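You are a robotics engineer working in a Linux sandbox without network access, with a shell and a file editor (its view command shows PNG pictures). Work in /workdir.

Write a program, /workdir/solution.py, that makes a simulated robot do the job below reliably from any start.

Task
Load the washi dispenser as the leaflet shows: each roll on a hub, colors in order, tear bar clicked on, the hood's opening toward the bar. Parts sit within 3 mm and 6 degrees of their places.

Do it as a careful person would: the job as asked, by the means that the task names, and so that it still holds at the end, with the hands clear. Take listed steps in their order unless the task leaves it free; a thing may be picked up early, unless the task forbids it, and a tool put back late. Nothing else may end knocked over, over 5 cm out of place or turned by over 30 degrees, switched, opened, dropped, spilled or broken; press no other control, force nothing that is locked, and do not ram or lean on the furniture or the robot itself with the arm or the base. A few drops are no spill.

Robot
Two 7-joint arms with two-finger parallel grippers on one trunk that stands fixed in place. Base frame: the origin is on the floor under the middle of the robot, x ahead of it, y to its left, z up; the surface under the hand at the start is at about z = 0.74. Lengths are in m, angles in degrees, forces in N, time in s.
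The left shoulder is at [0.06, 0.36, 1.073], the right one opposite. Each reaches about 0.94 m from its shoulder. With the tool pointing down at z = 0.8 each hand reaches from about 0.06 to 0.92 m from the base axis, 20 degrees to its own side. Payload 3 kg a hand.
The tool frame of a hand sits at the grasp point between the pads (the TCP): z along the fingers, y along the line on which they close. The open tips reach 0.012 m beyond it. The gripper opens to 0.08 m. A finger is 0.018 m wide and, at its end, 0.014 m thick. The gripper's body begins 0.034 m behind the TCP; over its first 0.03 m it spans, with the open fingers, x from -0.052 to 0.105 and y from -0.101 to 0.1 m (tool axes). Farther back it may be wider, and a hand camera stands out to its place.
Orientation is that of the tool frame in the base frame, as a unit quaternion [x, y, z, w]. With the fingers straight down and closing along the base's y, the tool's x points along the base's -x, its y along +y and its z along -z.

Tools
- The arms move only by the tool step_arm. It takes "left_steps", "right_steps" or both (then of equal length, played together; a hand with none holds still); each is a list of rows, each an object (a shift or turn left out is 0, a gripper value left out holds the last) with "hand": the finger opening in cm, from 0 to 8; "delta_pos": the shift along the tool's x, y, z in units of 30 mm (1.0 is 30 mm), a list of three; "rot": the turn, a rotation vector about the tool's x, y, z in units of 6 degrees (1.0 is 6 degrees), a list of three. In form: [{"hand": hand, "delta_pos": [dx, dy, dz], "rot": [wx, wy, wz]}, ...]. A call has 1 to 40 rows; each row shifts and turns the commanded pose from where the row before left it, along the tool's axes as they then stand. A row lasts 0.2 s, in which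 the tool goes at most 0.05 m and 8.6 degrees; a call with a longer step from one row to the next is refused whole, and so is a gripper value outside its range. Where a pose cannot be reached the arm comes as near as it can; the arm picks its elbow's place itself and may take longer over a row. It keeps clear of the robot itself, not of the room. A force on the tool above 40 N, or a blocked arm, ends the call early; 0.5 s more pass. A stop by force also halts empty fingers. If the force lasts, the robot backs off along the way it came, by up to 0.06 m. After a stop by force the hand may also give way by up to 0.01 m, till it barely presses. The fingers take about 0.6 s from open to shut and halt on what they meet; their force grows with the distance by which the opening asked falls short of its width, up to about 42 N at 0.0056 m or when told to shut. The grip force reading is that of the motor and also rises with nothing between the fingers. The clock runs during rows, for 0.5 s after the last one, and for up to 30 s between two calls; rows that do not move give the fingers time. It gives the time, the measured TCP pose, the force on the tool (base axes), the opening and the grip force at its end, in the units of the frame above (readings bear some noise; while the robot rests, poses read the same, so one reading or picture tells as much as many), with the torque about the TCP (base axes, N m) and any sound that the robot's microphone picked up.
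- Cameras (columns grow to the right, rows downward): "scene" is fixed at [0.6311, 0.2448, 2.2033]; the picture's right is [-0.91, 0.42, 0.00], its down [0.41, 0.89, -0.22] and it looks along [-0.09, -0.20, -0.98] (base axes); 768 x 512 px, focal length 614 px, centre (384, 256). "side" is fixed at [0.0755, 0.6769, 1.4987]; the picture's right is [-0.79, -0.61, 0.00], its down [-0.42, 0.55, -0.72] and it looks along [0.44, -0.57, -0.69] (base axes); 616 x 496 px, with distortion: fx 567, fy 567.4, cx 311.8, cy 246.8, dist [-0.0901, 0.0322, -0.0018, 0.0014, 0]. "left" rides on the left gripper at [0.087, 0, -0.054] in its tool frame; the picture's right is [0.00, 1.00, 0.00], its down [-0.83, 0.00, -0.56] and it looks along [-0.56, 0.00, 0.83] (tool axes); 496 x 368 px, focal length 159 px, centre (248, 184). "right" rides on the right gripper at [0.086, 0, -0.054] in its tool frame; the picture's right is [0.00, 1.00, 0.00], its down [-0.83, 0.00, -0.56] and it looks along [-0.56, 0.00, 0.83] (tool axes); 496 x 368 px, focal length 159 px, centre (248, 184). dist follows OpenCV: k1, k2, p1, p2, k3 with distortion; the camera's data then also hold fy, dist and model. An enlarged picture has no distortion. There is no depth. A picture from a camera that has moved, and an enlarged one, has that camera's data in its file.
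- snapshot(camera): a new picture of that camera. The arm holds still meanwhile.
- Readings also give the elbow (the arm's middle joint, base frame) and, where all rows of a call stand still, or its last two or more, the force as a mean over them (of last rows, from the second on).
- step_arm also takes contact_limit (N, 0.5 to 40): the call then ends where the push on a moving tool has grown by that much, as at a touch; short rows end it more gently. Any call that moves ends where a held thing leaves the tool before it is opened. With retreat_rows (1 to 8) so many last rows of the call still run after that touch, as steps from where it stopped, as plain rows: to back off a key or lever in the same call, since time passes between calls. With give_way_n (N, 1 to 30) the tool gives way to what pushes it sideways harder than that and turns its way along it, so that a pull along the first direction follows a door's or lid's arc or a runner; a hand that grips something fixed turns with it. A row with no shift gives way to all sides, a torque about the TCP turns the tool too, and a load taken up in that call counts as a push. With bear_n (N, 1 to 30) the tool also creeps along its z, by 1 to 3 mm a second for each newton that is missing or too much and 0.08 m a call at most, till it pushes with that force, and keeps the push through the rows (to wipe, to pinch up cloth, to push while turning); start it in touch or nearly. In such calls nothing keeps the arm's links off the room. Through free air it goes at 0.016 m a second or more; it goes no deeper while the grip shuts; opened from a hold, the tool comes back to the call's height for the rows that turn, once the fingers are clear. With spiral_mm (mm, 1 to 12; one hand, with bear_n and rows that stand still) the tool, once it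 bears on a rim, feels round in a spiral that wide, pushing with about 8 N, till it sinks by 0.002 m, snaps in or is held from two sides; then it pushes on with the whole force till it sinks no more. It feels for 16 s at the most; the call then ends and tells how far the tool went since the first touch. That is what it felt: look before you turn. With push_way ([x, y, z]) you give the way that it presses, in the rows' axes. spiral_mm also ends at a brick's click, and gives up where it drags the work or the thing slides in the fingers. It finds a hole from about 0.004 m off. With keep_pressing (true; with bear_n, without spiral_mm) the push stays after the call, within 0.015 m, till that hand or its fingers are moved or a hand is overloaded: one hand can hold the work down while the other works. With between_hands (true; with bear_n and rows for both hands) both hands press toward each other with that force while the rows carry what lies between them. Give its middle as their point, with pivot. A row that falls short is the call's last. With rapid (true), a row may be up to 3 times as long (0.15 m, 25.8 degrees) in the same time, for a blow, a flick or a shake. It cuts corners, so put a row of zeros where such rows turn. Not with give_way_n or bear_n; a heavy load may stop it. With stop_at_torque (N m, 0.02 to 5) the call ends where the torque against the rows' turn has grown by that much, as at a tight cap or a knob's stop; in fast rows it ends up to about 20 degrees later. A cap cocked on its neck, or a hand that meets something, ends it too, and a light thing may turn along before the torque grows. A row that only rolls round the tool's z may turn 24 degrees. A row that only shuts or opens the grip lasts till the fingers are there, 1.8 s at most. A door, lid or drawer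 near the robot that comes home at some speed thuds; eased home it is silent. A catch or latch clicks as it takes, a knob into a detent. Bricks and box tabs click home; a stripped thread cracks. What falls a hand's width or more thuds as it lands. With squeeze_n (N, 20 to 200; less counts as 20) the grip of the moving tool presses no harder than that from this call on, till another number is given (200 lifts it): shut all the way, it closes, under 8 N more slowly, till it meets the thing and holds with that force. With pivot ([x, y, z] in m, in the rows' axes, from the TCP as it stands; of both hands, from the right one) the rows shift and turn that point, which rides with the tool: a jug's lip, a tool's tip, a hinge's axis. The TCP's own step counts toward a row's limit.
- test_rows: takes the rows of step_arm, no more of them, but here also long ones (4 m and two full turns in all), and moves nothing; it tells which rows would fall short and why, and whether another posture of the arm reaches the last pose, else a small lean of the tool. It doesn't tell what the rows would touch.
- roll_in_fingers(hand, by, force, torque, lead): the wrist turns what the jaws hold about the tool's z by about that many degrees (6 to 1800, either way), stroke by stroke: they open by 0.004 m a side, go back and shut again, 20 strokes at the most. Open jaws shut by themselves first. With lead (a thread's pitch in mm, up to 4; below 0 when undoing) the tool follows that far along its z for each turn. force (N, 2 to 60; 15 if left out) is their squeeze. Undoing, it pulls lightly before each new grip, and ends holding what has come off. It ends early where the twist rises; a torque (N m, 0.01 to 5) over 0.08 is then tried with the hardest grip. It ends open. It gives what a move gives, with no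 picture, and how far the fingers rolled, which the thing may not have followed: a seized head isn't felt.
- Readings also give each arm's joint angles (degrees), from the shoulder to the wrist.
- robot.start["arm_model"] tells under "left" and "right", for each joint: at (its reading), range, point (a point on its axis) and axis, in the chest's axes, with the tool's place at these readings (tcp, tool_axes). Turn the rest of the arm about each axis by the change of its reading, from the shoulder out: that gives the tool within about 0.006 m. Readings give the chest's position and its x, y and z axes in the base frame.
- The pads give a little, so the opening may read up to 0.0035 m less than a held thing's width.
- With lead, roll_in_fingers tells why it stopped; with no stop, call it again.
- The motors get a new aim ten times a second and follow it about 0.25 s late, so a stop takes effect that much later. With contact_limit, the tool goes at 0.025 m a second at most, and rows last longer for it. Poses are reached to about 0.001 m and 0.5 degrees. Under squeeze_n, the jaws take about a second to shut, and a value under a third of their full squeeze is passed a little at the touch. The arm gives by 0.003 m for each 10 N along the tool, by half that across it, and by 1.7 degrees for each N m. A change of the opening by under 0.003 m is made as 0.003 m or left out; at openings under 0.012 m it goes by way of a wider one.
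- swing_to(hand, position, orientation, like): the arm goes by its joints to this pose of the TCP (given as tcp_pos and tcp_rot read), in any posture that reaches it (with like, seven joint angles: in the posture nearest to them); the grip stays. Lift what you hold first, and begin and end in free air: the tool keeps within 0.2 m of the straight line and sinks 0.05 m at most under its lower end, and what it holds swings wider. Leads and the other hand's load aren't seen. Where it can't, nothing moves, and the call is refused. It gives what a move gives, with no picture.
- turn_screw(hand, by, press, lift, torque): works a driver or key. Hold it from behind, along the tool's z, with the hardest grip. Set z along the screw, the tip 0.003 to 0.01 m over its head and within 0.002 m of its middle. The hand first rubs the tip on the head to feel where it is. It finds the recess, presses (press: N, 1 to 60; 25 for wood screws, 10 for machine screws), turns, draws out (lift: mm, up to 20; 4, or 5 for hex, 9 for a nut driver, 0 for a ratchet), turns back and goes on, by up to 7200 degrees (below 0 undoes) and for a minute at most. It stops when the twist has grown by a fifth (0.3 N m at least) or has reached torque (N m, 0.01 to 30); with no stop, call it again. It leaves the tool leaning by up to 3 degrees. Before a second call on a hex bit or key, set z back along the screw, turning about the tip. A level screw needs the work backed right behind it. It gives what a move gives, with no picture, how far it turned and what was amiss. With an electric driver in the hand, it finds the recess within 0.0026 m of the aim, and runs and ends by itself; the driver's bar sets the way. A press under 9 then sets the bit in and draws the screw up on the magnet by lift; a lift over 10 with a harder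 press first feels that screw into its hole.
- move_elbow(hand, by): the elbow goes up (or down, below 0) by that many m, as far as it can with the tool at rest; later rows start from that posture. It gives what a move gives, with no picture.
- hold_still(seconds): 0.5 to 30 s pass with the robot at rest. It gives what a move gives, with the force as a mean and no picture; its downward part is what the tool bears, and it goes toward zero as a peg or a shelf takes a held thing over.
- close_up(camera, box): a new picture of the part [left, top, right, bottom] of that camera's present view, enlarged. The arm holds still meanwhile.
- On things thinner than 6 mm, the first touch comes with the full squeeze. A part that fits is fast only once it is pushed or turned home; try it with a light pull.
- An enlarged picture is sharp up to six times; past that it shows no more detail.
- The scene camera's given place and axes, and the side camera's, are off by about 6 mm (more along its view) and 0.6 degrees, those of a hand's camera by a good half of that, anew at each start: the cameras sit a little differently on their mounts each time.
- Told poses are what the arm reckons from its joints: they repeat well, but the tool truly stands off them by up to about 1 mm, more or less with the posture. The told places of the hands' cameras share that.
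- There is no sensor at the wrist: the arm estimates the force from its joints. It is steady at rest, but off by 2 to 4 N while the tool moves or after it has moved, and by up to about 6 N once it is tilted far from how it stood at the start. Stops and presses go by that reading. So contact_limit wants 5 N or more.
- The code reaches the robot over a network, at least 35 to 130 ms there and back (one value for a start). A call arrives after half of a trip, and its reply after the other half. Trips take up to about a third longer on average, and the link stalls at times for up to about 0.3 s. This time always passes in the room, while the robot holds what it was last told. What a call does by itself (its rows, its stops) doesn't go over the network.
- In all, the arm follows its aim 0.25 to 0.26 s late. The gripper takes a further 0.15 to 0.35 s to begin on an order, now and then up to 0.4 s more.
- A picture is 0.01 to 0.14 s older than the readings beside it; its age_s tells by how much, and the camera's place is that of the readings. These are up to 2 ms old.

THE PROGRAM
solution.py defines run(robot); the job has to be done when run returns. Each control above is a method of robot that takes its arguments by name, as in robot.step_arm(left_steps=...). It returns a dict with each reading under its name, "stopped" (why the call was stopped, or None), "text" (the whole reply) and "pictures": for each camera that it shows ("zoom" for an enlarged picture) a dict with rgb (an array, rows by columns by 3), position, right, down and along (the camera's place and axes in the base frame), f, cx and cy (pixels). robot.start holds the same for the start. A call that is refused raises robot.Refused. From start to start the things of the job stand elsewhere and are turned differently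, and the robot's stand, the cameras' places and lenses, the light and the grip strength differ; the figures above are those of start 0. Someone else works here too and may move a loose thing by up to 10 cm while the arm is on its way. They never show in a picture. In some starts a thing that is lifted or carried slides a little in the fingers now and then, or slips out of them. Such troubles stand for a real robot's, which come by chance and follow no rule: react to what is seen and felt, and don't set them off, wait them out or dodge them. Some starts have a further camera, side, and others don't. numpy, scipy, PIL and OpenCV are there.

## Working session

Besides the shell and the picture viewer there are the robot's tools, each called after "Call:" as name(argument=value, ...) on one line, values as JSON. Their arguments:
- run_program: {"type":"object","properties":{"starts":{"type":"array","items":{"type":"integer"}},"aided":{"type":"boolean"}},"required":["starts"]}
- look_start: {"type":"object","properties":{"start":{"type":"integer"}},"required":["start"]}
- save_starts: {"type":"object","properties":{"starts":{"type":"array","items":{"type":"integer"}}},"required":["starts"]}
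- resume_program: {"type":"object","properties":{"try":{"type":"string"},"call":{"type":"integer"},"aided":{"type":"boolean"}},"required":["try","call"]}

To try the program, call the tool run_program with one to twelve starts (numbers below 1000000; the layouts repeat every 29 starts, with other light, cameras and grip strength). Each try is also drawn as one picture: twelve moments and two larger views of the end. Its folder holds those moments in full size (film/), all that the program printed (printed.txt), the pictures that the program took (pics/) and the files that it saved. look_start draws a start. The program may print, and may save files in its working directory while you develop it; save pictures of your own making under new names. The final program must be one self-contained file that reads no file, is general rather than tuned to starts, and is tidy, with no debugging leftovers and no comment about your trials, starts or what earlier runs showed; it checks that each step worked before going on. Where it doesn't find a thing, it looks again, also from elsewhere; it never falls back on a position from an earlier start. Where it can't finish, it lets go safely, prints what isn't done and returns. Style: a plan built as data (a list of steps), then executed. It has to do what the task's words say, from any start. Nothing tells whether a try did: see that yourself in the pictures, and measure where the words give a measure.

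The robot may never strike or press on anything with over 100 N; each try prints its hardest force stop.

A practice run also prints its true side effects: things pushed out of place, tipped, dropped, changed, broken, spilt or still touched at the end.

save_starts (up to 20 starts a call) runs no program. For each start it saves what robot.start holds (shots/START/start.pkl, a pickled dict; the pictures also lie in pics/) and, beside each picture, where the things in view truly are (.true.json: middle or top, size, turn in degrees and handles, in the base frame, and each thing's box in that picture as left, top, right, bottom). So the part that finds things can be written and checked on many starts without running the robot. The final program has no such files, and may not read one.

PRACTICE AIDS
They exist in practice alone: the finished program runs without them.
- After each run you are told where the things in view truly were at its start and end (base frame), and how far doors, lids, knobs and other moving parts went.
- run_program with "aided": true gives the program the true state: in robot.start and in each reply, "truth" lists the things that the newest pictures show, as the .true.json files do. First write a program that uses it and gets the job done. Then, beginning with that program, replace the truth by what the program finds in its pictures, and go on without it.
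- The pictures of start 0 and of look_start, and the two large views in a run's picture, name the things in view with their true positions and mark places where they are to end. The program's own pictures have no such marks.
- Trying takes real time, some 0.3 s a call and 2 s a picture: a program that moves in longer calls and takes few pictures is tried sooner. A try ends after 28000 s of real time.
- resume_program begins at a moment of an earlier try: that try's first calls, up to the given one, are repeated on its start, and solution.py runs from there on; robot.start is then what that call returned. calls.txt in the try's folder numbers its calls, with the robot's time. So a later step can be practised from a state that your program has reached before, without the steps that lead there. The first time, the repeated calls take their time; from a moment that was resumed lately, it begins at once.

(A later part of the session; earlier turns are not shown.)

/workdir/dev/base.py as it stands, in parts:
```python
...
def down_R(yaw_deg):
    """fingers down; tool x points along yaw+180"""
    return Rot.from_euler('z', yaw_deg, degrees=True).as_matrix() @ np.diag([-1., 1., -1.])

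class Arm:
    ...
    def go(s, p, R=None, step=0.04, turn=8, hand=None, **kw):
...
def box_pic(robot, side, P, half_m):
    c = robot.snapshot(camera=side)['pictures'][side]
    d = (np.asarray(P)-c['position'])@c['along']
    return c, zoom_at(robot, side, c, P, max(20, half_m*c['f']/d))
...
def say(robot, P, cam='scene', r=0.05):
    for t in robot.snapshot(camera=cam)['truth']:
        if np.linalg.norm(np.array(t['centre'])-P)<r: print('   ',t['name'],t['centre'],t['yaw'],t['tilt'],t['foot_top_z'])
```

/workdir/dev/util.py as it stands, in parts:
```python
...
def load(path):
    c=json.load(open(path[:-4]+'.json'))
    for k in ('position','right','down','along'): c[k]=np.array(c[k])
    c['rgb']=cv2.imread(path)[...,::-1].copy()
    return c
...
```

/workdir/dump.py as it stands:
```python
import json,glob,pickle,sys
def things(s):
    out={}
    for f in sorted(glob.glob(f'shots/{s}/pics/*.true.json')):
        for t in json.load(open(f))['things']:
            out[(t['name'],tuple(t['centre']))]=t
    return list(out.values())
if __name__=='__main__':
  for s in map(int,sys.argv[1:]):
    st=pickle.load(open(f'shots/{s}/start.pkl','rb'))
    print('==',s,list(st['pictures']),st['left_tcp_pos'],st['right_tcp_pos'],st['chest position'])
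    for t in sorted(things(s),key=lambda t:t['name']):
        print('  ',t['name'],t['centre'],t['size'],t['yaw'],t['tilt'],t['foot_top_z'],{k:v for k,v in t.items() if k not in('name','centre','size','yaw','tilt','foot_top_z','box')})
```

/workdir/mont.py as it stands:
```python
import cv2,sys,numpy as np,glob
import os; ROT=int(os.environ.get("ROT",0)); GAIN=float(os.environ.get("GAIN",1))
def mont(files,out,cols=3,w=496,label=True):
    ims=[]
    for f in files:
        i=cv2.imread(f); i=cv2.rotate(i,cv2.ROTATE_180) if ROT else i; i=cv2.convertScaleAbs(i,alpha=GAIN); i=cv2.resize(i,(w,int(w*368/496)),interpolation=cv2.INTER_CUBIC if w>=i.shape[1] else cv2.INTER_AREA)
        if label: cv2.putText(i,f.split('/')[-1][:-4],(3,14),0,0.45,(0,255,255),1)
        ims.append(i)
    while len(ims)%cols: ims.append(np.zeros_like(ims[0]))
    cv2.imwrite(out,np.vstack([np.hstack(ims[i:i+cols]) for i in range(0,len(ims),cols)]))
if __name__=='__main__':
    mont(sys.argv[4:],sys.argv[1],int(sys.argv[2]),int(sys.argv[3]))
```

```bash
cd /workdir; python3 - <<'E'
from dump import *
import numpy as np
for s in range(29):
    T=things(s)
    b=[t for t in T if t['name']=='dispenser board'][0]
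    print('==',s,'board',b['centre'][:2],b['yaw'], 'base',[(t['centre'][:2],t['yaw'],t['tilt']) for t in T if t['name']=='dispenser base'],'hood',[(t['centre'][:2],t['yaw'],t['tilt']) for t in T if 'hood' in t['name']],'bar',[(t['centre'],t['yaw'],t['tilt']) for t in T if 'bar' in t['name']])
    print('     hubs',' '.join('(%.2f,%.2f,%.3f|%d)'%(*t['centre'],t['tilt']) for t in T if 'hub' in t['name']))
    print('     rolls',' '.join('(%.2f,%.2f,%.3f|%d)'%(*t['centre'],t['tilt']) for t in T if 'roll' in t['name']))
E
```

```text
== 0 board [0.553, 0.049] -89.0 base [([0.509, 0.015], 153.0, 0)] hood [([0.704, 0.358], 16.0, 5)] bar [([0.608, -0.288, 0.755], 174.0, 0)]
     hubs (0.52,0.22,0.763|0) (0.43,-0.33,0.763|0) (0.66,-0.19,0.763|0) (0.55,-0.11,0.763|0) (0.49,-0.34,0.754|31)
     rolls (0.45,0.15,0.757|0) (0.44,0.32,0.757|0) (0.66,0.24,0.757|0) (0.42,0.40,0.757|0) (0.49,0.43,0.756|21)
== 1 board [0.5, 0.05] -90.0 base [([0.484, 0.036], 175.0, 0)] hood [([0.59, 0.295], -90.0, 0)] bar [([0.605, -0.218, 0.76], -85.0, 3)]
     hubs (0.63,0.07,0.763|0) (0.53,-0.27,0.763|0) (0.37,-0.34,0.754|0) (0.63,-0.01,0.763|0) (0.40,-0.29,0.763|31)
     rolls (0.51,0.23,0.757|0) (0.37,0.36,0.757|0) (0.67,0.18,0.753|14) (0.49,0.41,0.757|0) (0.34,0.22,0.755|18)
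== 2 board [0.6, 0.05] -90.0 base [([0.57, 0.029], 138.0, 0)] hood [([0.66, 0.293], 81.0, 0)] bar [([0.68, -0.195, 0.763], -90.0, 0)]
     hubs (0.44,-0.35,0.755|79) (0.62,-0.21,0.763|0) (0.56,-0.27,0.763|0) (0.53,-0.13,0.763|31) (0.72,-0.18,0.763|0)
     rolls (0.73,-0.01,0.757|0) (0.76,0.16,0.755|20) (0.43,0.30,0.753|14) (0.51,0.44,0.755|19) (0.54,0.25,0.757|0)
== 3 board [0.5, -0.1] -90.0 base [([0.475, -0.162], -174.0, 0)] hood [([0.522, 0.267], 163.0, 0)] bar [([0.381, -0.492, 0.756], -100.0, 7)]
     hubs (0.62,-0.26,0.763|0) (0.53,-0.45,0.763|0) (0.44,-0.51,0.755|79) (0.32,-0.31,0.754|90) (0.44,-0.37,0.763|0)
     rolls (0.54,0.11,0.757|0) (0.34,0.08,0.756|21) (0.37,-0.03,0.757|0) (0.39,0.23,0.757|0) (0.66,0.10,0.756|21)
== 4 board [0.556, -0.021] -90.0 base [([0.568, -0.021], -90.0, 0)] hood [([0.678, 0.312], -79.0, 7)] bar [([0.579, -0.32, 0.762], -14.0, 4)]
     hubs (0.65,-0.14,0.763|0) (0.52,-0.38,0.763|0) (0.46,-0.31,0.763|31) (0.56,-0.19,0.763|0) (0.58,-0.39,0.763|0)
     rolls (0.47,-0.09,0.757|0) (0.39,0.29,0.754|15) (0.57,0.30,0.757|0) (0.47,0.35,0.757|0) (0.67,0.00,0.757|0)
== 5 board [0.6, 0.1] -90.0 base [([0.606, 0.162], 103.0, 0)] hood [([0.716, 0.386], 59.0, 0)] bar [([0.68, -0.145, 0.763], -90.0, 0)]
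     hubs (0.48,0.10,0.763|0) (0.73,-0.13,0.763|0) (0.48,-0.30,0.754|0) (0.49,-0.11,0.763|31) (0.58,-0.26,0.763|0)
     rolls (0.44,0.35,0.755|18) (0.76,0.20,0.754|15) (0.48,0.18,0.757|0) (0.56,0.35,0.757|0) (0.57,0.44,0.757|0)
== 6 board [0.581, -0.014] -89.0 base [([0.615, 0.025], -79.0, 0)] hood [([0.668, 0.232], -89.0, 0)] bar [([0.643, -0.322, 0.762], -122.0, 5)]
     hubs (0.67,-0.19,0.763|0) (0.52,-0.39,0.763|0) (0.48,-0.29,0.763|31) (0.60,-0.18,0.763|0) (0.46,-0.24,0.763|31)
     rolls (0.46,-0.11,0.757|0) (0.46,0.20,0.757|0) (0.47,0.01,0.757|0) (0.58,0.35,0.757|0) (0.50,0.33,0.757|0)
== 7 board [0.62, 0.011] -90.0 base [([0.56, 0.027], 130.0, 0)] hood [([0.736, 0.335], -21.0, 6)] bar [([0.698, -0.235, 0.763], -90.0, 0)]
     hubs (0.49,-0.20,0.763|0) (0.50,-0.40,0.755|79) (0.65,-0.31,0.763|0) (0.60,-0.12,0.763|0) (0.53,-0.27,0.763|0)
     rolls (0.70,0.01,0.757|0) (0.52,0.25,0.757|0) (0.55,0.39,0.757|0) (0.60,0.20,0.757|0) (0.46,0.35,0.754|15)
== 8 board [0.6, -0.1] -90.0 base [([0.515, -0.168], -170.0, 0)] hood [([0.567, 0.303], -174.0, 9)] bar [([0.678, -0.384, 0.763], 81.0, 0)]
     hubs (0.77,-0.28,0.754|31) (0.54,-0.48,0.763|0) (0.52,-0.37,0.763|0) (0.45,-0.34,0.763|0) (0.62,-0.47,0.763|0)
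     rolls (0.61,0.06,0.757|0) (0.47,-0.02,0.757|0) (0.46,0.13,0.757|0) (0.72,-0.02,0.757|0) (0.44,0.26,0.754|16)
== 9 board [0.387, 0.013] -90.0 base [([0.399, 0.013], -90.0, 0)] hood [([0.437, 0.188], -7.0, 0)] bar [([0.468, -0.232, 0.763], -90.0, 0)]
     hubs (0.24,-0.27,0.763|0) (0.36,-0.32,0.763|0) (0.53,-0.27,0.763|0) (0.25,0.00,0.763|0) (0.31,-0.26,0.763|31)
     rolls (0.54,0.04,0.755|19) (0.52,-0.08,0.757|0) (0.40,0.31,0.757|0) (0.28,0.09,0.757|0) (0.25,0.35,0.757|0)
== 10 board [0.598, 0.036] -90.0 base [([0.624, 0.016], 171.0, 0)] hood [([0.689, 0.28], -90.0, 0)] bar [([0.739, -0.265, 0.755], -118.0, 0)]
     hubs (0.57,-0.10,0.763|0) (0.50,-0.32,0.763|0) (0.58,-0.32,0.763|0) (0.45,0.10,0.763|0) (0.61,-0.23,0.763|0)
     rolls (0.45,0.03,0.757|0) (0.48,0.23,0.757|0) (0.56,0.34,0.757|0) (0.60,0.24,0.757|0) (0.63,0.41,0.757|0)
== 11 board [0.56, 0.01] -89.0 base [([0.572, 0.011], -89.0, 0)] hood [([0.707, 0.354], 153.0, 7)] bar [([0.645, -0.233, 0.763], -89.0, 0)]
     hubs (0.43,-0.16,0.763|31) (0.43,-0.37,0.763|0) (0.69,-0.29,0.763|0) (0.43,-0.01,0.763|0) (0.60,-0.25,0.763|0)
     rolls (0.70,-0.01,0.757|0) (0.49,0.36,0.757|0) (0.54,0.25,0.757|0) (0.45,0.06,0.757|0) (0.68,0.10,0.757|0)
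== 12 board [0.652, -0.11] -90.0 base [([0.587, -0.053], -175.0, 0)] hood [([0.756, 0.086], 79.0, 0)] bar [([0.73, -0.355, 0.763], -90.0, 0)]
     hubs (0.84,-0.14,0.755|79) (0.53,-0.39,0.763|0) (0.69,-0.34,0.763|0) (0.47,-0.24,0.755|79) (0.66,-0.40,0.763|0)
     rolls (0.76,-0.07,0.757|0) (0.55,-0.14,0.757|0) (0.67,0.21,0.757|0) (0.49,0.22,0.754|18) (0.52,0.12,0.757|0)
== 13 board [0.6, 0.05] -90.0 base [([0.56, 0.038], -76.0, 0)] hood [([0.708, 0.323], -77.0, 0)] bar [([0.636, -0.281, 0.755], -170.0, 0)]
     hubs (0.77,-0.21,0.754|31) (0.46,-0.30,0.763|0) (0.63,-0.21,0.763|0) (0.73,-0.03,0.763|0) (0.51,-0.22,0.763|0)
     rolls (0.44,0.21,0.755|19) (0.74,0.16,0.757|0) (0.61,0.26,0.757|0) (0.44,0.34,0.755|19) (0.59,0.43,0.757|0)
== 14 board [0.5, 0.05] -90.0 base [([0.512, 0.05], -90.0, 0)] hood [([0.561, 0.221], 171.0, 0)] bar [([0.595, -0.179, 0.763], -99.0, 0)]
     hubs (0.39,0.06,0.763|0) (0.53,-0.27,0.763|0) (0.36,-0.27,0.763|0) (0.63,-0.04,0.763|0) (0.37,-0.36,0.755|79)
     rolls (0.37,0.44,0.755|18) (0.37,0.21,0.757|0) (0.51,0.32,0.757|0) (0.67,0.35,0.753|14) (0.49,0.41,0.757|0)
== 15 board [0.5, 0.1] -90.0 base [([0.536, 0.165], 165.0, 0)] hood [([0.592, 0.413], -130.0, 0)] bar [([0.5, -0.267, 0.755], -7.0, 0)]
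     hubs (0.62,-0.01,0.763|0) (0.38,-0.14,0.763|0) (0.36,-0.31,0.755|79) (0.52,-0.01,0.763|0) (0.57,-0.16,0.763|31)
     rolls (0.38,0.09,0.757|0) (0.34,0.02,0.755|20) (0.34,0.39,0.754|16) (0.34,0.23,0.754|17) (0.43,0.49,0.755|20)
== 16 board [0.658, 0.09] -89.0 base [([0.617, 0.037], 9.0, 0)] hood [([0.745, 0.336], -89.0, 0)] bar [([0.761, -0.198, 0.763], -126.0, 0)]
     hubs (0.70,-0.07,0.763|0) (0.66,-0.26,0.763|0) (0.57,-0.27,0.763|0) (0.81,-0.03,0.763|0) (0.67,-0.17,0.763|31)
     rolls (0.49,0.41,0.753|14) (0.62,0.41,0.757|0) (0.66,0.31,0.757|0) (0.54,0.16,0.757|0) (0.49,0.24,0.753|14)
== 17 board [0.6, 0.0] -90.0 base [([0.645, -0.02], 77.0, 0)] hood [([0.742, 0.253], -80.0, 0)] bar [([0.663, -0.266, 0.755], 29.0, 90)]
     hubs (0.47,-0.14,0.763|31) (0.52,-0.27,0.763|31) (0.55,-0.36,0.763|0) (0.77,-0.17,0.754|31) (0.47,-0.34,0.763|0)
     rolls (0.45,0.39,0.754|15) (0.48,-0.02,0.757|0) (0.58,0.17,0.757|0) (0.54,0.25,0.757|0) (0.64,0.30,0.757|0)
== 18 board [0.65, 0.1] -90.0 base [([0.628, 0.078], -47.0, 0)] hood [([0.772, 0.422], 18.0, 7)] bar [([0.786, -0.168, 0.755], -3.0, 0)]
     hubs (0.62,-0.06,0.763|31) (0.59,-0.16,0.763|0) (0.51,-0.23,0.763|0) (0.73,-0.08,0.763|0) (0.62,-0.27,0.763|0)
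     rolls (0.81,0.26,0.753|14) (0.61,0.40,0.757|0) (0.70,0.28,0.757|0) (0.56,0.48,0.757|0) (0.48,0.09,0.753|14)
== 19 board [0.7, -0.1] -90.0 base [([0.669, -0.159], 21.0, 0)] hood [([0.845, 0.208], -21.0, 5)] bar [([0.786, -0.445, 0.758], -58.0, 5)]
     hubs (0.83,-0.32,0.763|0) (0.70,-0.40,0.763|31) (0.66,-0.46,0.763|0) (0.56,-0.01,0.763|0) (0.57,-0.44,0.763|31)
     rolls (0.86,0.03,0.754|17) (0.64,0.13,0.757|0) (0.53,0.18,0.753|14) (0.60,0.27,0.757|0) (0.76,0.04,0.757|0)
== 20 board [0.65, -0.05] -90.0 base [([0.662, -0.05], -90.0, 0)] hood [([0.723, 0.206], 102.0, 0)] bar [([0.506, -0.29, 0.755], 89.0, 0)]
     hubs (0.54,-0.01,0.763|0) (0.66,-0.40,0.763|0) (0.59,-0.34,0.763|31) (0.55,-0.09,0.763|0) (0.75,-0.31,0.763|31)
     rolls (0.63,0.29,0.757|0) (0.56,0.18,0.757|0) (0.77,-0.02,0.757|0) (0.49,0.32,0.754|15) (0.49,0.09,0.754|16)
== 21 board [0.5, 0.05] -90.0 base [([0.414, 0.053], 170.0, 0)] hood [([0.661, 0.312], -87.0, 14)] bar [([0.635, -0.249, 0.755], 64.0, 0)]
     hubs (0.41,-0.04,0.763|0) (0.53,-0.22,0.763|0) (0.42,-0.36,0.754|0) (0.62,-0.12,0.763|0) (0.48,-0.29,0.763|0)
     rolls (0.62,0.05,0.757|0) (0.34,0.37,0.755|20) (0.41,0.32,0.757|0) (0.47,0.40,0.757|0) (0.41,0.24,0.757|0)
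== 22 board [0.7, 0.05] -90.0 base [([0.709, 0.01], 27.0, 0)] hood [([0.794, 0.37], -47.0, 0)] bar [([0.724, -0.233, 0.762], 15.0, 4)]
     hubs (0.57,-0.02,0.763|0) (0.64,-0.36,0.755|79) (0.58,-0.32,0.763|0) (0.52,-0.22,0.755|79) (0.70,-0.32,0.763|0)
     rolls (0.66,0.33,0.757|0) (0.60,0.18,0.757|0) (0.56,0.09,0.757|0) (0.76,0.21,0.757|0) (0.54,0.42,0.755|18)
== 23 board [0.657, -0.044] -91.0 base [([0.675, -0.08], -103.0, 0)] hood [([0.801, 0.262], -152.0, 5)] bar [([0.795, -0.364, 0.755], -49.0, 0)]
     hubs (0.56,-0.17,0.764|79) (0.70,-0.39,0.763|0) (0.51,-0.35,0.763|0) (0.77,-0.24,0.763|0) (0.59,-0.28,0.763|0)
     rolls (0.65,0.23,0.757|0) (0.49,-0.12,0.754|16) (0.62,0.34,0.755|20) (0.52,0.13,0.757|0) (0.50,0.32,0.754|15)
== 24 board [0.65, 0.1] -90.0 base [([0.595, 0.036], 173.0, 0)] hood [([0.728, 0.37], -71.0, 0)] bar [([0.748, -0.241, 0.755], 44.0, 0)]
     hubs (0.83,-0.10,0.755|79) (0.71,-0.14,0.763|0) (0.56,-0.18,0.763|0) (0.83,-0.01,0.755|79) (0.61,-0.27,0.763|0)
     rolls (0.78,0.05,0.757|0) (0.51,0.23,0.757|0) (0.55,0.47,0.757|0) (0.49,0.39,0.754|15) (0.71,0.15,0.757|0)
== 25 board [0.712, -0.153] -88.0 base [([0.681, -0.16], -90.0, 0)] hood [([0.782, 0.064], 153.0, 0)] bar [([0.824, -0.417, 0.762], -111.0, 5)]
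     hubs (0.81,-0.21,0.763|0) (0.71,-0.47,0.763|0) (0.61,-0.44,0.763|0) (0.75,-0.31,0.763|0) (0.73,-0.41,0.763|0)
     rolls (0.57,0.08,0.757|0) (0.85,-0.10,0.757|0) (0.54,-0.11,0.753|14) (0.57,0.22,0.757|0) (0.55,-0.22,0.754|16)
== 26 board [0.707, 0.049] -89.0 base [([0.651, 0.083], 15.0, 0)] hood [([0.839, 0.372], -91.0, 3)] bar [([0.722, -0.313, 0.755], -26.0, 0)]
     hubs (0.79,0.01,0.763|0) (0.83,-0.23,0.763|0) (0.66,-0.20,0.763|0) (0.75,-0.07,0.763|0) (0.72,-0.22,0.763|31)
     rolls (0.72,0.32,0.757|0) (0.82,0.23,0.757|0) (0.58,0.44,0.754|18) (0.54,0.21,0.753|14) (0.56,0.31,0.757|0)
== 27 board [0.6, 0.05] -90.0 base [([0.612, 0.05], -90.0, 0)] hood [([0.754, 0.365], -163.0, 5)] bar [([0.648, -0.22, 0.762], -62.0, 8)]
     hubs (0.78,-0.14,0.755|79) (0.56,-0.29,0.763|0) (0.48,-0.36,0.755|79) (0.48,-0.03,0.763|0) (0.46,-0.19,0.763|0)
     rolls (0.49,0.41,0.757|0) (0.52,0.32,0.757|0) (0.64,0.21,0.757|0) (0.47,0.09,0.757|0) (0.71,0.12,0.757|0)
== 28 board [0.64, -0.073] -89.0 base [([0.652, -0.073], -89.0, 0)] hood [([0.78, 0.287], 138.0, 9)] bar [([0.757, -0.373, 0.755], -78.0, 0)]
     hubs (0.74,0.03,0.763|0) (0.54,-0.42,0.763|0) (0.67,-0.40,0.763|0) (0.63,-0.24,0.763|31) (0.51,-0.36,0.763|0)
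     rolls (0.78,-0.07,0.757|0) (0.48,-0.09,0.755|20) (0.57,0.17,0.757|0) (0.52,0.27,0.757|0) (0.57,-0.14,0.757|0)
```

```bash
cd /workdir; python3 mont.py /tmp/m1.png 2 768 runs/003_start4/pics/004_zoom.png runs/003_start4/pics/005_zoom.png; ROT=1 python3 mont.py /tmp/m2.png 3 600 runs/003_start4/pics/008_zoom.png runs/003_start4/pics/01[0-8]_zoom.png runs/003_start4/pics/007_left.png
```

```text
(no output)
```

View /tmp/m2.png

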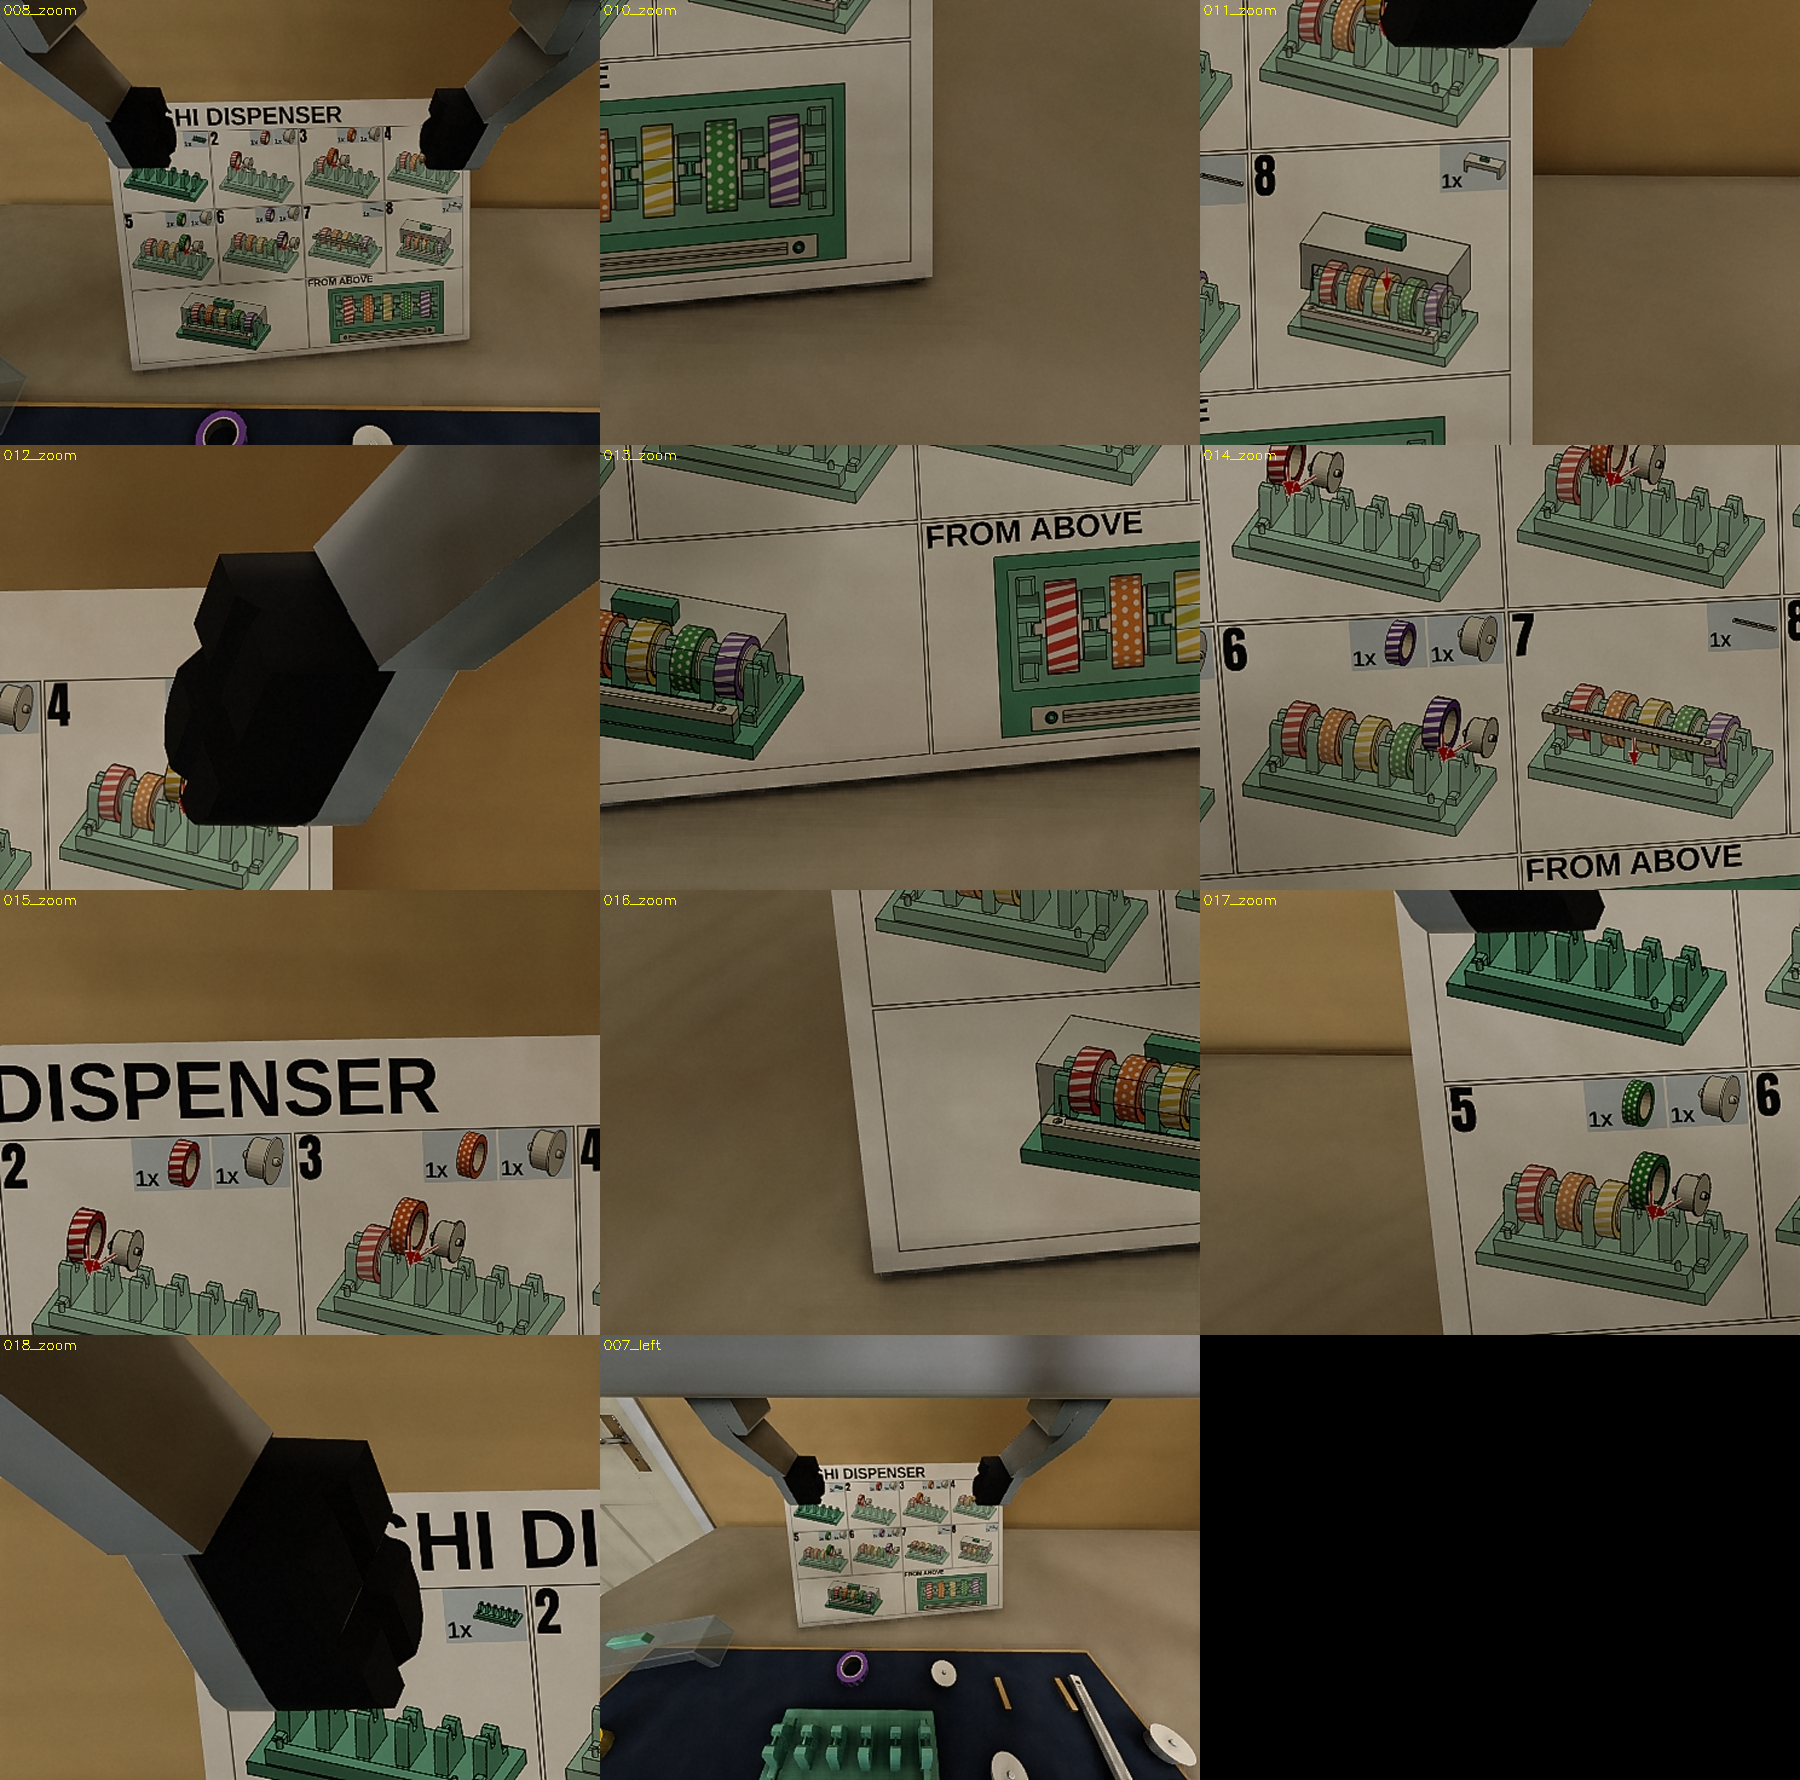

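```bash
cd /workdir; tail -15 runs/008_start4/calls.txt; cat runs/008_start4/printed.txt | tail -30; ls runs/008_start4
```

```text
58 46.0 s step_arm
59 46.0 s snapshot
60 47.0 s step_arm
61 47.0 s snapshot
62 48.6 s step_arm
63 48.7 s snapshot
64 48.8 s snapshot
65 48.8 s close_up
66 48.9 s snapshot
67 49.0 s close_up
68 51.5 s step_arm
69 53.3 s step_arm
70 53.4 s snapshot
71 53.4 s snapshot
72 53.5 s close_up
left_torque: [-0.18, 0.01, -0.01]
left_width: 0.062
left_grasp_force: 0.1
left_joint angles: [29.3, 2.5, -3.3, 137.6, 71.5, 42.2, -120.9]
left_elbow: [0.1459, 0.3169, 1.3851]
right_tcp_pos: [0.5008, 0.0002, 0.9293]
right_tcp_rot: [-0.652, 0.655, 0.27, 0.27]
right_ft_force: [0.6, -0.5, -0.5]
right_torque: [0.0, 0.1, 0.19]
right_width: 0.0448
right_grasp_force: 20.0
right_joint angles: [-11.8, 16.7, 47.9, 132.2, 69.2, 26.3, -118.8]
right_elbow: [0.213, -0.329, 1.3599]
left joints allow a turn about the tool's z of: [80.0, -240.0]
chest position: [-0.0002, -0.0, 1.0729]
chest axes: [[1.0, 0.0, 0.0001], [0.0, 1.0, 0.0], [-0.0001, 0.0, 1.0]]
    wide washi roll [0.501, 0.008, 0.92] 41.0 45 [0.892, 0.949]
    tape hub [0.501, 0.008, 0.919] -178.0 45 [0.896, 0.943]
[ 9.70919882e-04  2.15587522e-19 -1.81980515e-04] [ 1.9 -1.7 -0.1] [0.7, -0.4, -0.7]
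grip 0 0.0445 20.8 None
[ 2.4 -1.3  1.3] [0.9, -0.8, -0.1]
    wide washi roll [0.501, 0.008, 0.92] 41.0 45 [0.892, 0.949]
    tape hub [0.501, 0.008, 0.919] -178.0 45 [0.896, 0.943]
grip 0.06 0.0598 0.1 None
    wide washi roll [0.501, 0.008, 0.92] 41.0 45 [0.892, 0.949]
    tape hub [0.501, 0.008, 0.919] -178.0 45 [0.896, 0.943]
    wide washi roll [0.501, 0.008, 0.92] 41.0 45 [0.892, 0.949]
    tape hub [0.501, 0.008, 0.92] -178.0 45 [0.896, 0.943]
    wide washi roll [0.581, 0.04, 0.826] 0.0 90 [0.793, 0.858]
    tape hub [0.581, 0.04, 0.825] 180.0 90 [0.807, 0.844]
calls.txt
film
film.png
pics
printed.txt
solution.py
```

```bash
cd /workdir; ROT=1 GAIN=1.3 python3 mont.py /tmp/m2.png 3 600 runs/008_start4/pics/0{72,79,80}_left.png runs/008_start4/pics/0{74,76,81}_zoom.png; cat /tmp/basem.py
```

```text
import sys; sys.path.insert(0,'/workdir/dev')
from fitdev import *
log=pickle.load(open('runs/009_start4/log.pkl','rb'))
views=[l[4] for l in log if l[0][-1]=='part'][:20]+[l[4] for l in log if l[0][-1]=='part'][24:]
cache={}
def solids(q):
    g=lambda k:q[k]*1000
    hx,hy,hz,hy0=g('plate'); S=[box(-hx,hx,-hy0,hy,0,hz)]
    x,y0,y1,z=g('rail'); S.append(box(-x,x,y0,y1,hz,z))
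    pitch,th,yc,slot,foot,sh,zs,ti,to,top,floor,dv,dz=g('post')
    for i in range(6):
        xc=(i-2.5)*pitch
        for s in (-1,1):
            S.append(prism([(yc+s*slot,hz),(yc+s*foot,hz),(yc+s*sh,zs),(yc+s*to,top),(yc+s*ti,top),(yc+s*slot,zs)],0,xc-th,xc+th))
        S.append(box(xc-th,xc+th,yc-slot,yc+slot,hz,floor)); S.append(box(xc-dv,xc+dv,yc-slot,yc+slot,floor,dz))
    x0,x1,ly,lz=g('lug')
    for s in (-1,1): S.append(box(s*x0,s*x1,yc-ly,yc+ly,hz,lz))
    return S
def model(p,c,vis):
    key=np.concatenate([p[k] for k in ('plate','rail','post','lug','peg')]).tobytes()
    if cache.get('k')!=key:
        S=solids(p); P,T,cache['n']=edges_of(S,cache.get('n'),3.5); cache.update(k=key,S=S,P=P,T=T)
    R=Rot.from_euler('z',p['yaw']).as_matrix(); eye=(c['position']-p['b'])@R*1000
    px,py,pr,pz=p['peg']*1000; L=[(cache['P'],cache['T'])]
    for s in (-1,1):
        ctr=np.array([s*px,py,0]); d=eye-ctr; n=np.array([-d[1],d[0],0])/np.hypot(*d[:2])
        for k in (-1,1): L.append(seg(ctr+k*n*pr+[0,0,27.5],ctr+k*n*pr+[0,0,31],6))
        Pc,Tc=circ(1.4,pz,12); L.append((Pc+ctr,Tc))
    P,T=cat(L)
    v=(~hidden(P,eye,[s[0] for s in cache['S']]))&(P[:,2]>1) if vis else None
    return P/1000@R.T+p['b'],T@R.T,v
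```

View /tmp/m2.png

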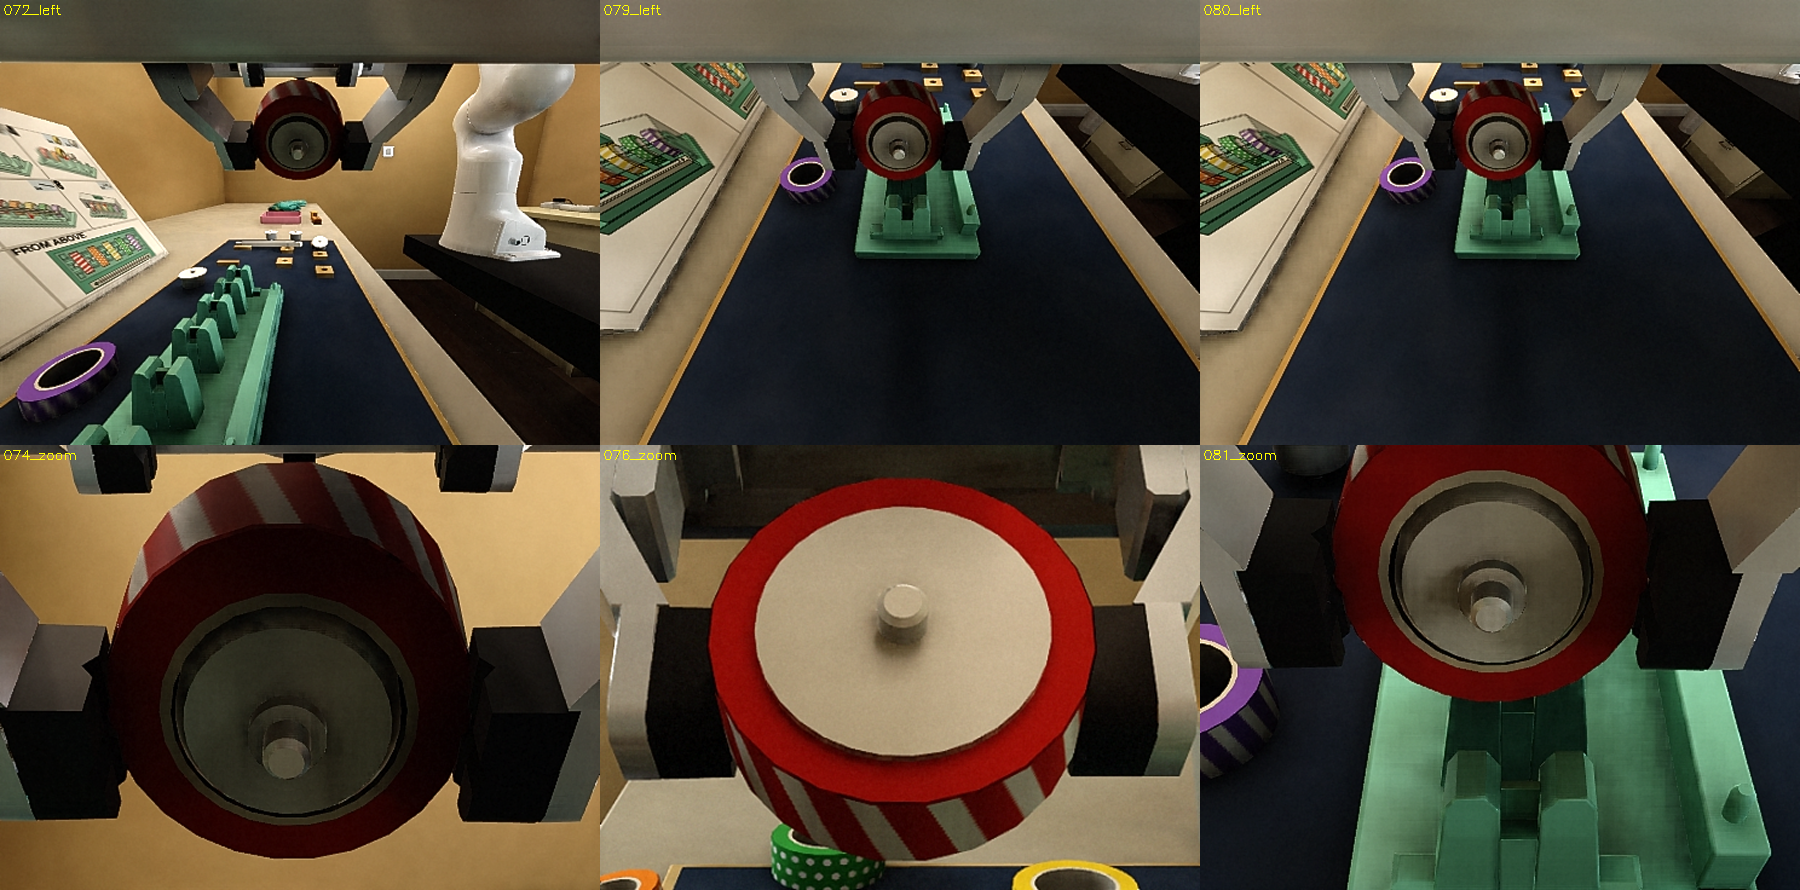

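```bash
cd /workdir; python3 -c "
import pickle,numpy as np
np.set_printoptions(precision=5,suppress=True)
p=pickle.load(open('/tmp/p3.pkl','rb')); print(p)"; cp /tmp/p3.pkl /tmp/basem.py dev/
cat dev/base.py > solution.py; cat >> solution.py <<'E'
import pickle
def run(robot):
    L = Arm(robot,'left')
    print(L.mp, L.width)
    R=down_R(-90)
    say(robot,L.mp,r=0.12)
    y0=-0.021+0.064+0.010
    log=[]
    for dy,dx in [(0,0),(0.0005,0),(-0.0005,0),(0.001,0),(-0.001,0),(0.0016,0),(-0.0016,0),(0.0024,0),(-0.0024,0),(0,0.0015),(0,-0.0025)]:
        p=np.array([0.576+dx,y0+dy,0.815])
        L.go(p,R)
        c,z=box_pic(robot,'left',p+[0,-0.01,-0.02],0.07)
        log.append((L.mp,L.mR,z['pictures']['zoom']))
        rep=L.go([p[0],p[1],0.788],R,step=0.004,contact_limit=8)
        print('dy',dy,'dx',dx,'at',L.mp,L.force,rep['stopped'],'heard' in rep['text'])
        say(robot,L.mp,r=0.1)
        L.go([L.p[0],L.p[1],0.815],R)
    pickle.dump(log,open('log.pkl','wb'))
E
```

```text
{'he': array([-0.00135,  0.00294,  0.00347, -0.00148,  0.00427, -0.00453]), 'b': array([ 0.56659, -0.02179,  0.75157]), 'yaw': np.float64(-1.5726229374989862), 'plate': array([0.09547, 0.04475, 0.00952, 0.04391]), 'rail': array([ 0.08072, -0.04178, -0.03032,  0.02374]), 'post': array([0.03209, 0.00525, 0.00849, 0.00346, 0.01778, 0.01297, 0.04278,
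       0.0059 , 0.0109 , 0.04676, 0.03465, 0.00095, 0.04375]), 'lug': array([0.07837, 0.08545, 0.0257 , 0.01699]), 'peg': array([ 0.0711 , -0.03598,  0.00248,  0.03192])}
```

Call:
resume_program(try="008_start4", call=72, aided=true)

```text
start 4: the program ran to its end; ended at 90 s after 67 calls; force stops 0; side effects: wd roll red is still touched; picture: runs/010_start4/film.png
truly, at the start (base frame, m): dispenser base middle [0.568, -0.021, 0.773], turned -90.0 degrees; tape hub middle [0.654, -0.138, 0.763], turned 179.0 degrees; wide washi roll middle [0.471, -0.094, 0.757], turned -37.0 degrees; tape hub middle [0.515, -0.381, 0.763], turned 6.0 degrees; wide washi roll middle [0.393, 0.294, 0.754], turned 172.0 degrees; tape hub middle [0.455, -0.311, 0.763], turned -23.0 degrees; wide washi roll middle [0.566, 0.297, 0.757], turned -59.0 degrees; tape hub middle [0.555, -0.189, 0.763], turned 94.0 degrees; wide washi roll middle [0.472, 0.349, 0.757], turned 82.0 degrees; tape hub middle [0.581, -0.386, 0.763], turned 16.0 degrees; wide washi roll middle [0.666, 0.0, 0.757], turned -144.0 degrees; dispenser hood middle [0.678, 0.312, 0.784], turned -79.0 degrees; tear bar middle [0.579, -0.32, 0.762], turned -14.0 degrees; dispenser board middle [0.556, -0.021, 0.749], turned -90.0 degrees; dispenser leaflet middle [0.867, -0.073, 0.873], turned -83.0 degrees; burnisher middle [0.435, -0.69, 0.752], turned -86.0 degrees
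truly, at the end (base frame, m): dispenser base middle [0.568, -0.023, 0.773], turned -90.0 degrees; tape hub middle [0.654, -0.138, 0.763], turned 179.0 degrees; wide washi roll middle [0.574, 0.043, 0.812], turned 11.0 degrees; tape hub middle [0.515, -0.381, 0.763], turned 6.0 degrees; wide washi roll middle [0.392, 0.294, 0.754], turned 172.0 degrees; tape hub middle [0.456, -0.311, 0.763], turned -23.0 degrees; wide washi roll middle [0.566, 0.297, 0.757], turned -59.0 degrees; tape hub middle [0.575, 0.043, 0.812], turned -176.0 degrees; wide washi roll middle [0.472, 0.349, 0.757], turned 82.0 degrees; tape hub middle [0.581, -0.386, 0.763], turned 16.0 degrees; wide washi roll middle [0.666, 0.0, 0.757], turned -144.0 degrees; dispenser hood middle [0.678, 0.312, 0.784], turned -79.0 degrees; tear bar middle [0.579, -0.32, 0.762], turned -14.0 degrees; dispenser board middle [0.556, -0.021, 0.749], turned -90.0 degrees; dispenser leaflet middle [0.867, -0.073, 0.873], turned -83.0 degrees
 as was asked; the commanded pose now lies on the row's line, as far along as the tool got
dy 0.0024 dx 0 at [0.5762 0.0545 0.8017] [-0.6 -4.7  1.2] stopped in row 6 (left hand): the force on the tool changed by as much as was asked; the commanded pose now lies on the row's line, as far along as the tool got False
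    dispenser base [0.567, -0.024, 0.773] -90.0 0 [0.749, 0.798]
    wide washi roll [0.577, 0.045, 0.799] 12.0 78 [0.766, 0.832]
    tape hub [0.577, 0.043, 0.799] -177.0 84 [0.777, 0.822]
    dispenser board [0.556, -0.021, 0.749] -90.0 0 [0.74, 0.758]
STOP stopped in row 5 (left hand): the force on the tool changed by as much as was asked; the commanded pose now lies on the row's line, as far along as the tool got
dy -0.0024 dx 0 at [0.5763 0.0539 0.8025] [-0.5 -0.6  0.7] stopped in row 5 (left hand): the force on the tool changed by as much as was asked; the commanded pose now lies on the row's line, as far along as the tool got False
    dispenser base [0.568, -0.022, 0.773] -90.0 0 [0.749, 0.798]
    wide washi roll [0.577, 0.044, 0.8] 11.0 79 [0.766, 0.833]
    tape hub [0.577, 0.045, 0.8] -177.0 79 [0.776, 0.824]
    dispenser board [0.556, -0.021, 0.749] -90.0 0 [0.74, 0.758]
STOP stopped in row 6 (left hand): the force on the tool changed by as much as was asked; the commanded pose now lies on the row's line, as far along as the tool got
dy 0 dx 0.0015 at [0.5777 0.0528 0.8026] [-1.9  2.1  2.2] stopped in row 6 (left hand): the force on the tool changed by as much as was asked; the commanded pose now lies on the row's line, as far along as the tool got False
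    dispenser base [0.568, -0.023, 0.773] -90.0 0 [0.749, 0.798]
    wide washi roll [0.578, 0.043, 0.8] 11.0 79 [0.766, 0.833]
    tape hub [0.578, 0.044, 0.8] -177.0 79 [0.777, 0.824]
    dispenser board [0.556, -0.021, 0.749] -90.0 0 [0.74, 0.758]
STOP stopped in row 3 (left hand): the force on the tool changed by as much as was asked; the commanded pose now lies on the row's line, as far along as the tool got
dy 0 dx -0.0025 at [0.5747 0.0525 0.8139] [1.3 1.5 1.7] stopped in row 3 (left hand): the force on the tool changed by as much as was asked; the commanded pose now lies on the row's line, as far along as the tool got False
    dispenser base [0.568, -0.023, 0.773] -91.0 0 [0.749, 0.798]
    wide washi roll [0.575, 0.043, 0.811] 11.0 79 [0.778, 0.845]
    tape hub [0.575, 0.043, 0.812] -177.0 78 [0.788, 0.836]
    dispenser board [0.556, -0.021, 0.749] -90.0 0 [0.74, 0.758]
```

```bash
cd /workdir; cat runs/010_start4/printed.txt | cut -c1-150 | grep -v 'STOP\|board'; ls runs/010_start4/pics; ROT=1 GAIN=1.3 python3 mont.py /tmp/m2.png 3 600 $(ls runs/010_start4/pics/*zoom.png | head -6)
```

```text
[0.5804 0.0502 0.8302] 0.0442
    dispenser base [0.568, -0.021, 0.773] -90.0 0 [0.749, 0.798]
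    wide washi roll [0.581, 0.04, 0.825] 0.0 90 [0.793, 0.858]
    tape hub [0.58, 0.04, 0.825] 180.0 90 [0.806, 0.843]
dy 0 dx 0 at [0.5772 0.0556 0.8131] [0.8 2.4 0. ] stopped in row 3 (left hand): the force on the tool changed by as much as was asked; the commanded p
    dispenser base [0.568, -0.021, 0.773] -90.0 0 [0.749, 0.798]
    wide washi roll [0.578, 0.046, 0.812] 14.0 75 [0.778, 0.845]
    tape hub [0.577, 0.046, 0.811] -179.0 74 [0.789, 0.834]
dy 0.0005 dx 0 at [0.5754 0.0532 0.8118] [0.4 2.8 1.9] stopped in row 3 (left hand): the force on the tool changed by as much as was asked; the comman
    dispenser base [0.567, -0.023, 0.773] -90.0 0 [0.749, 0.798]
    wide washi roll [0.576, 0.044, 0.81] 14.0 76 [0.777, 0.844]
    tape hub [0.576, 0.044, 0.811] -179.0 74 [0.788, 0.833]
dy -0.0005 dx 0 at [0.5749 0.052  0.8116] [0.  2.5 2.9] stopped in row 3 (left hand): the force on the tool changed by as much as was asked; the comma
    dispenser base [0.567, -0.025, 0.773] -90.0 0 [0.749, 0.798]
    wide washi roll [0.575, 0.043, 0.81] 13.0 76 [0.777, 0.844]
    tape hub [0.575, 0.043, 0.811] -177.0 74 [0.787, 0.834]
dy 0.001 dx 0 at [0.576  0.0517 0.8009] [ 0.7 -1.8  1.2] stopped in row 6 (left hand): the force on the tool changed by as much as was asked; the comm
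    dispenser base [0.567, -0.026, 0.773] -90.0 0 [0.749, 0.798]
    wide washi roll [0.576, 0.042, 0.8] 14.0 75 [0.766, 0.833]
    tape hub [0.576, 0.041, 0.8] -175.0 80 [0.777, 0.824]
dy -0.001 dx 0 at [0.5758 0.0519 0.8006] [ 0.  -1.3  0.9] stopped in row 6 (left hand): the force on the tool changed by as much as was asked; the com
    dispenser base [0.567, -0.026, 0.773] -90.0 0 [0.749, 0.798]
    wide washi roll [0.576, 0.043, 0.799] 14.0 76 [0.766, 0.833]
    tape hub [0.576, 0.041, 0.8] -176.0 82 [0.776, 0.823]
dy 0.0016 dx 0 at [0.5753 0.0527 0.801 ] [-0.5 -3.5  1.3] stopped in row 6 (left hand): the force on the tool changed by as much as was asked; the com
    dispenser base [0.567, -0.026, 0.773] -90.0 0 [0.749, 0.798]
    wide washi roll [0.576, 0.043, 0.799] 11.0 78 [0.765, 0.832]
    tape hub [0.576, 0.041, 0.799] -178.0 85 [0.777, 0.821]
dy -0.0016 dx 0 at [0.5765 0.0529 0.802 ] [-0.8 -1.6  1.3] stopped in row 6 (left hand): the force on the tool changed by as much as was asked; the co
    dispenser base [0.567, -0.024, 0.773] -90.0 0 [0.749, 0.798]
    wide washi roll [0.577, 0.044, 0.799] 11.0 79 [0.766, 0.833]
    tape hub [0.577, 0.043, 0.8] -175.0 82 [0.776, 0.823]
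dy 0.0024 dx 0 at [0.5762 0.0545 0.8017] [-0.6 -4.7  1.2] stopped in row 6 (left hand): the force on the tool changed by as much as was asked; the com
    dispenser base [0.567, -0.024, 0.773] -90.0 0 [0.749, 0.798]
    wide washi roll [0.577, 0.045, 0.799] 12.0 78 [0.766, 0.832]
    tape hub [0.577, 0.043, 0.799] -177.0 84 [0.777, 0.822]
dy -0.0024 dx 0 at [0.5763 0.0539 0.8025] [-0.5 -0.6  0.7] stopped in row 5 (left hand): the force on the tool changed by as much as was asked; the co
    dispenser base [0.568, -0.022, 0.773] -90.0 0 [0.749, 0.798]
    wide washi roll [0.577, 0.044, 0.8] 11.0 79 [0.766, 0.833]
    tape hub [0.577, 0.045, 0.8] -177.0 79 [0.776, 0.824]
dy 0 dx 0.0015 at [0.5777 0.0528 0.8026] [-1.9  2.1  2.2] stopped in row 6 (left hand): the force on the tool changed by as much as was asked; the com
    dispenser base [0.568, -0.023, 0.773] -90.0 0 [0.749, 0.798]
    wide washi roll [0.578, 0.043, 0.8] 11.0 79 [0.766, 0.833]
    tape hub [0.578, 0.044, 0.8] -177.0 79 [0.777, 0.824]
dy 0 dx -0.0025 at [0.5747 0.0525 0.8139] [1.3 1.5 1.7] stopped in row 3 (left hand): the force on the tool changed by as much as was asked; the comma
    dispenser base [0.568, -0.023, 0.773] -91.0 0 [0.749, 0.798]
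    wide washi roll [0.575, 0.043, 0.811] 11.0 79 [0.778, 0.845]
    tape hub [0.575, 0.043, 0.812] -177.0 78 [0.788, 0.836]
084_zoom.json
084_zoom.png
085_scene.json
085_scene.png
087_left.json
087_left.png
088_zoom.json
088_zoom.png
090_scene.json
090_scene.png
093_left.json
093_left.png
094_zoom.json
094_zoom.png
096_scene.json
096_scene.png
099_left.json
099_left.png
100_zoom.json
100_zoom.png
102_scene.json
102_scene.png
105_left.json
105_left.png
106_zoom.json
106_zoom.png
108_scene.json
108_scene.png
111_left.json
111_left.png
112_zoom.json
112_zoom.png
114_scene.json
114_scene.png
117_left.json
117_left.png
118_zoom.json
118_zoom.png
120_scene.json
120_scene.png
123_left.json
123_left.png
124_zoom.json
124_zoom.png
126_scene.json
126_scene.png
129_left.json
129_left.png
130_zoom.json
130_zoom.png
132_scene.json
132_scene.png
135_left.json
135_left.png
136_zoom.json
136_zoom.png
138_scene.json
138_scene.png
141_left.json
141_left.png
142_zoom.json
142_zoom.png
144_scene.json
144_scene.png
147_left.json
147_left.png
148_zoom.json
148_zoom.png
150_scene.json
150_scene.png
```

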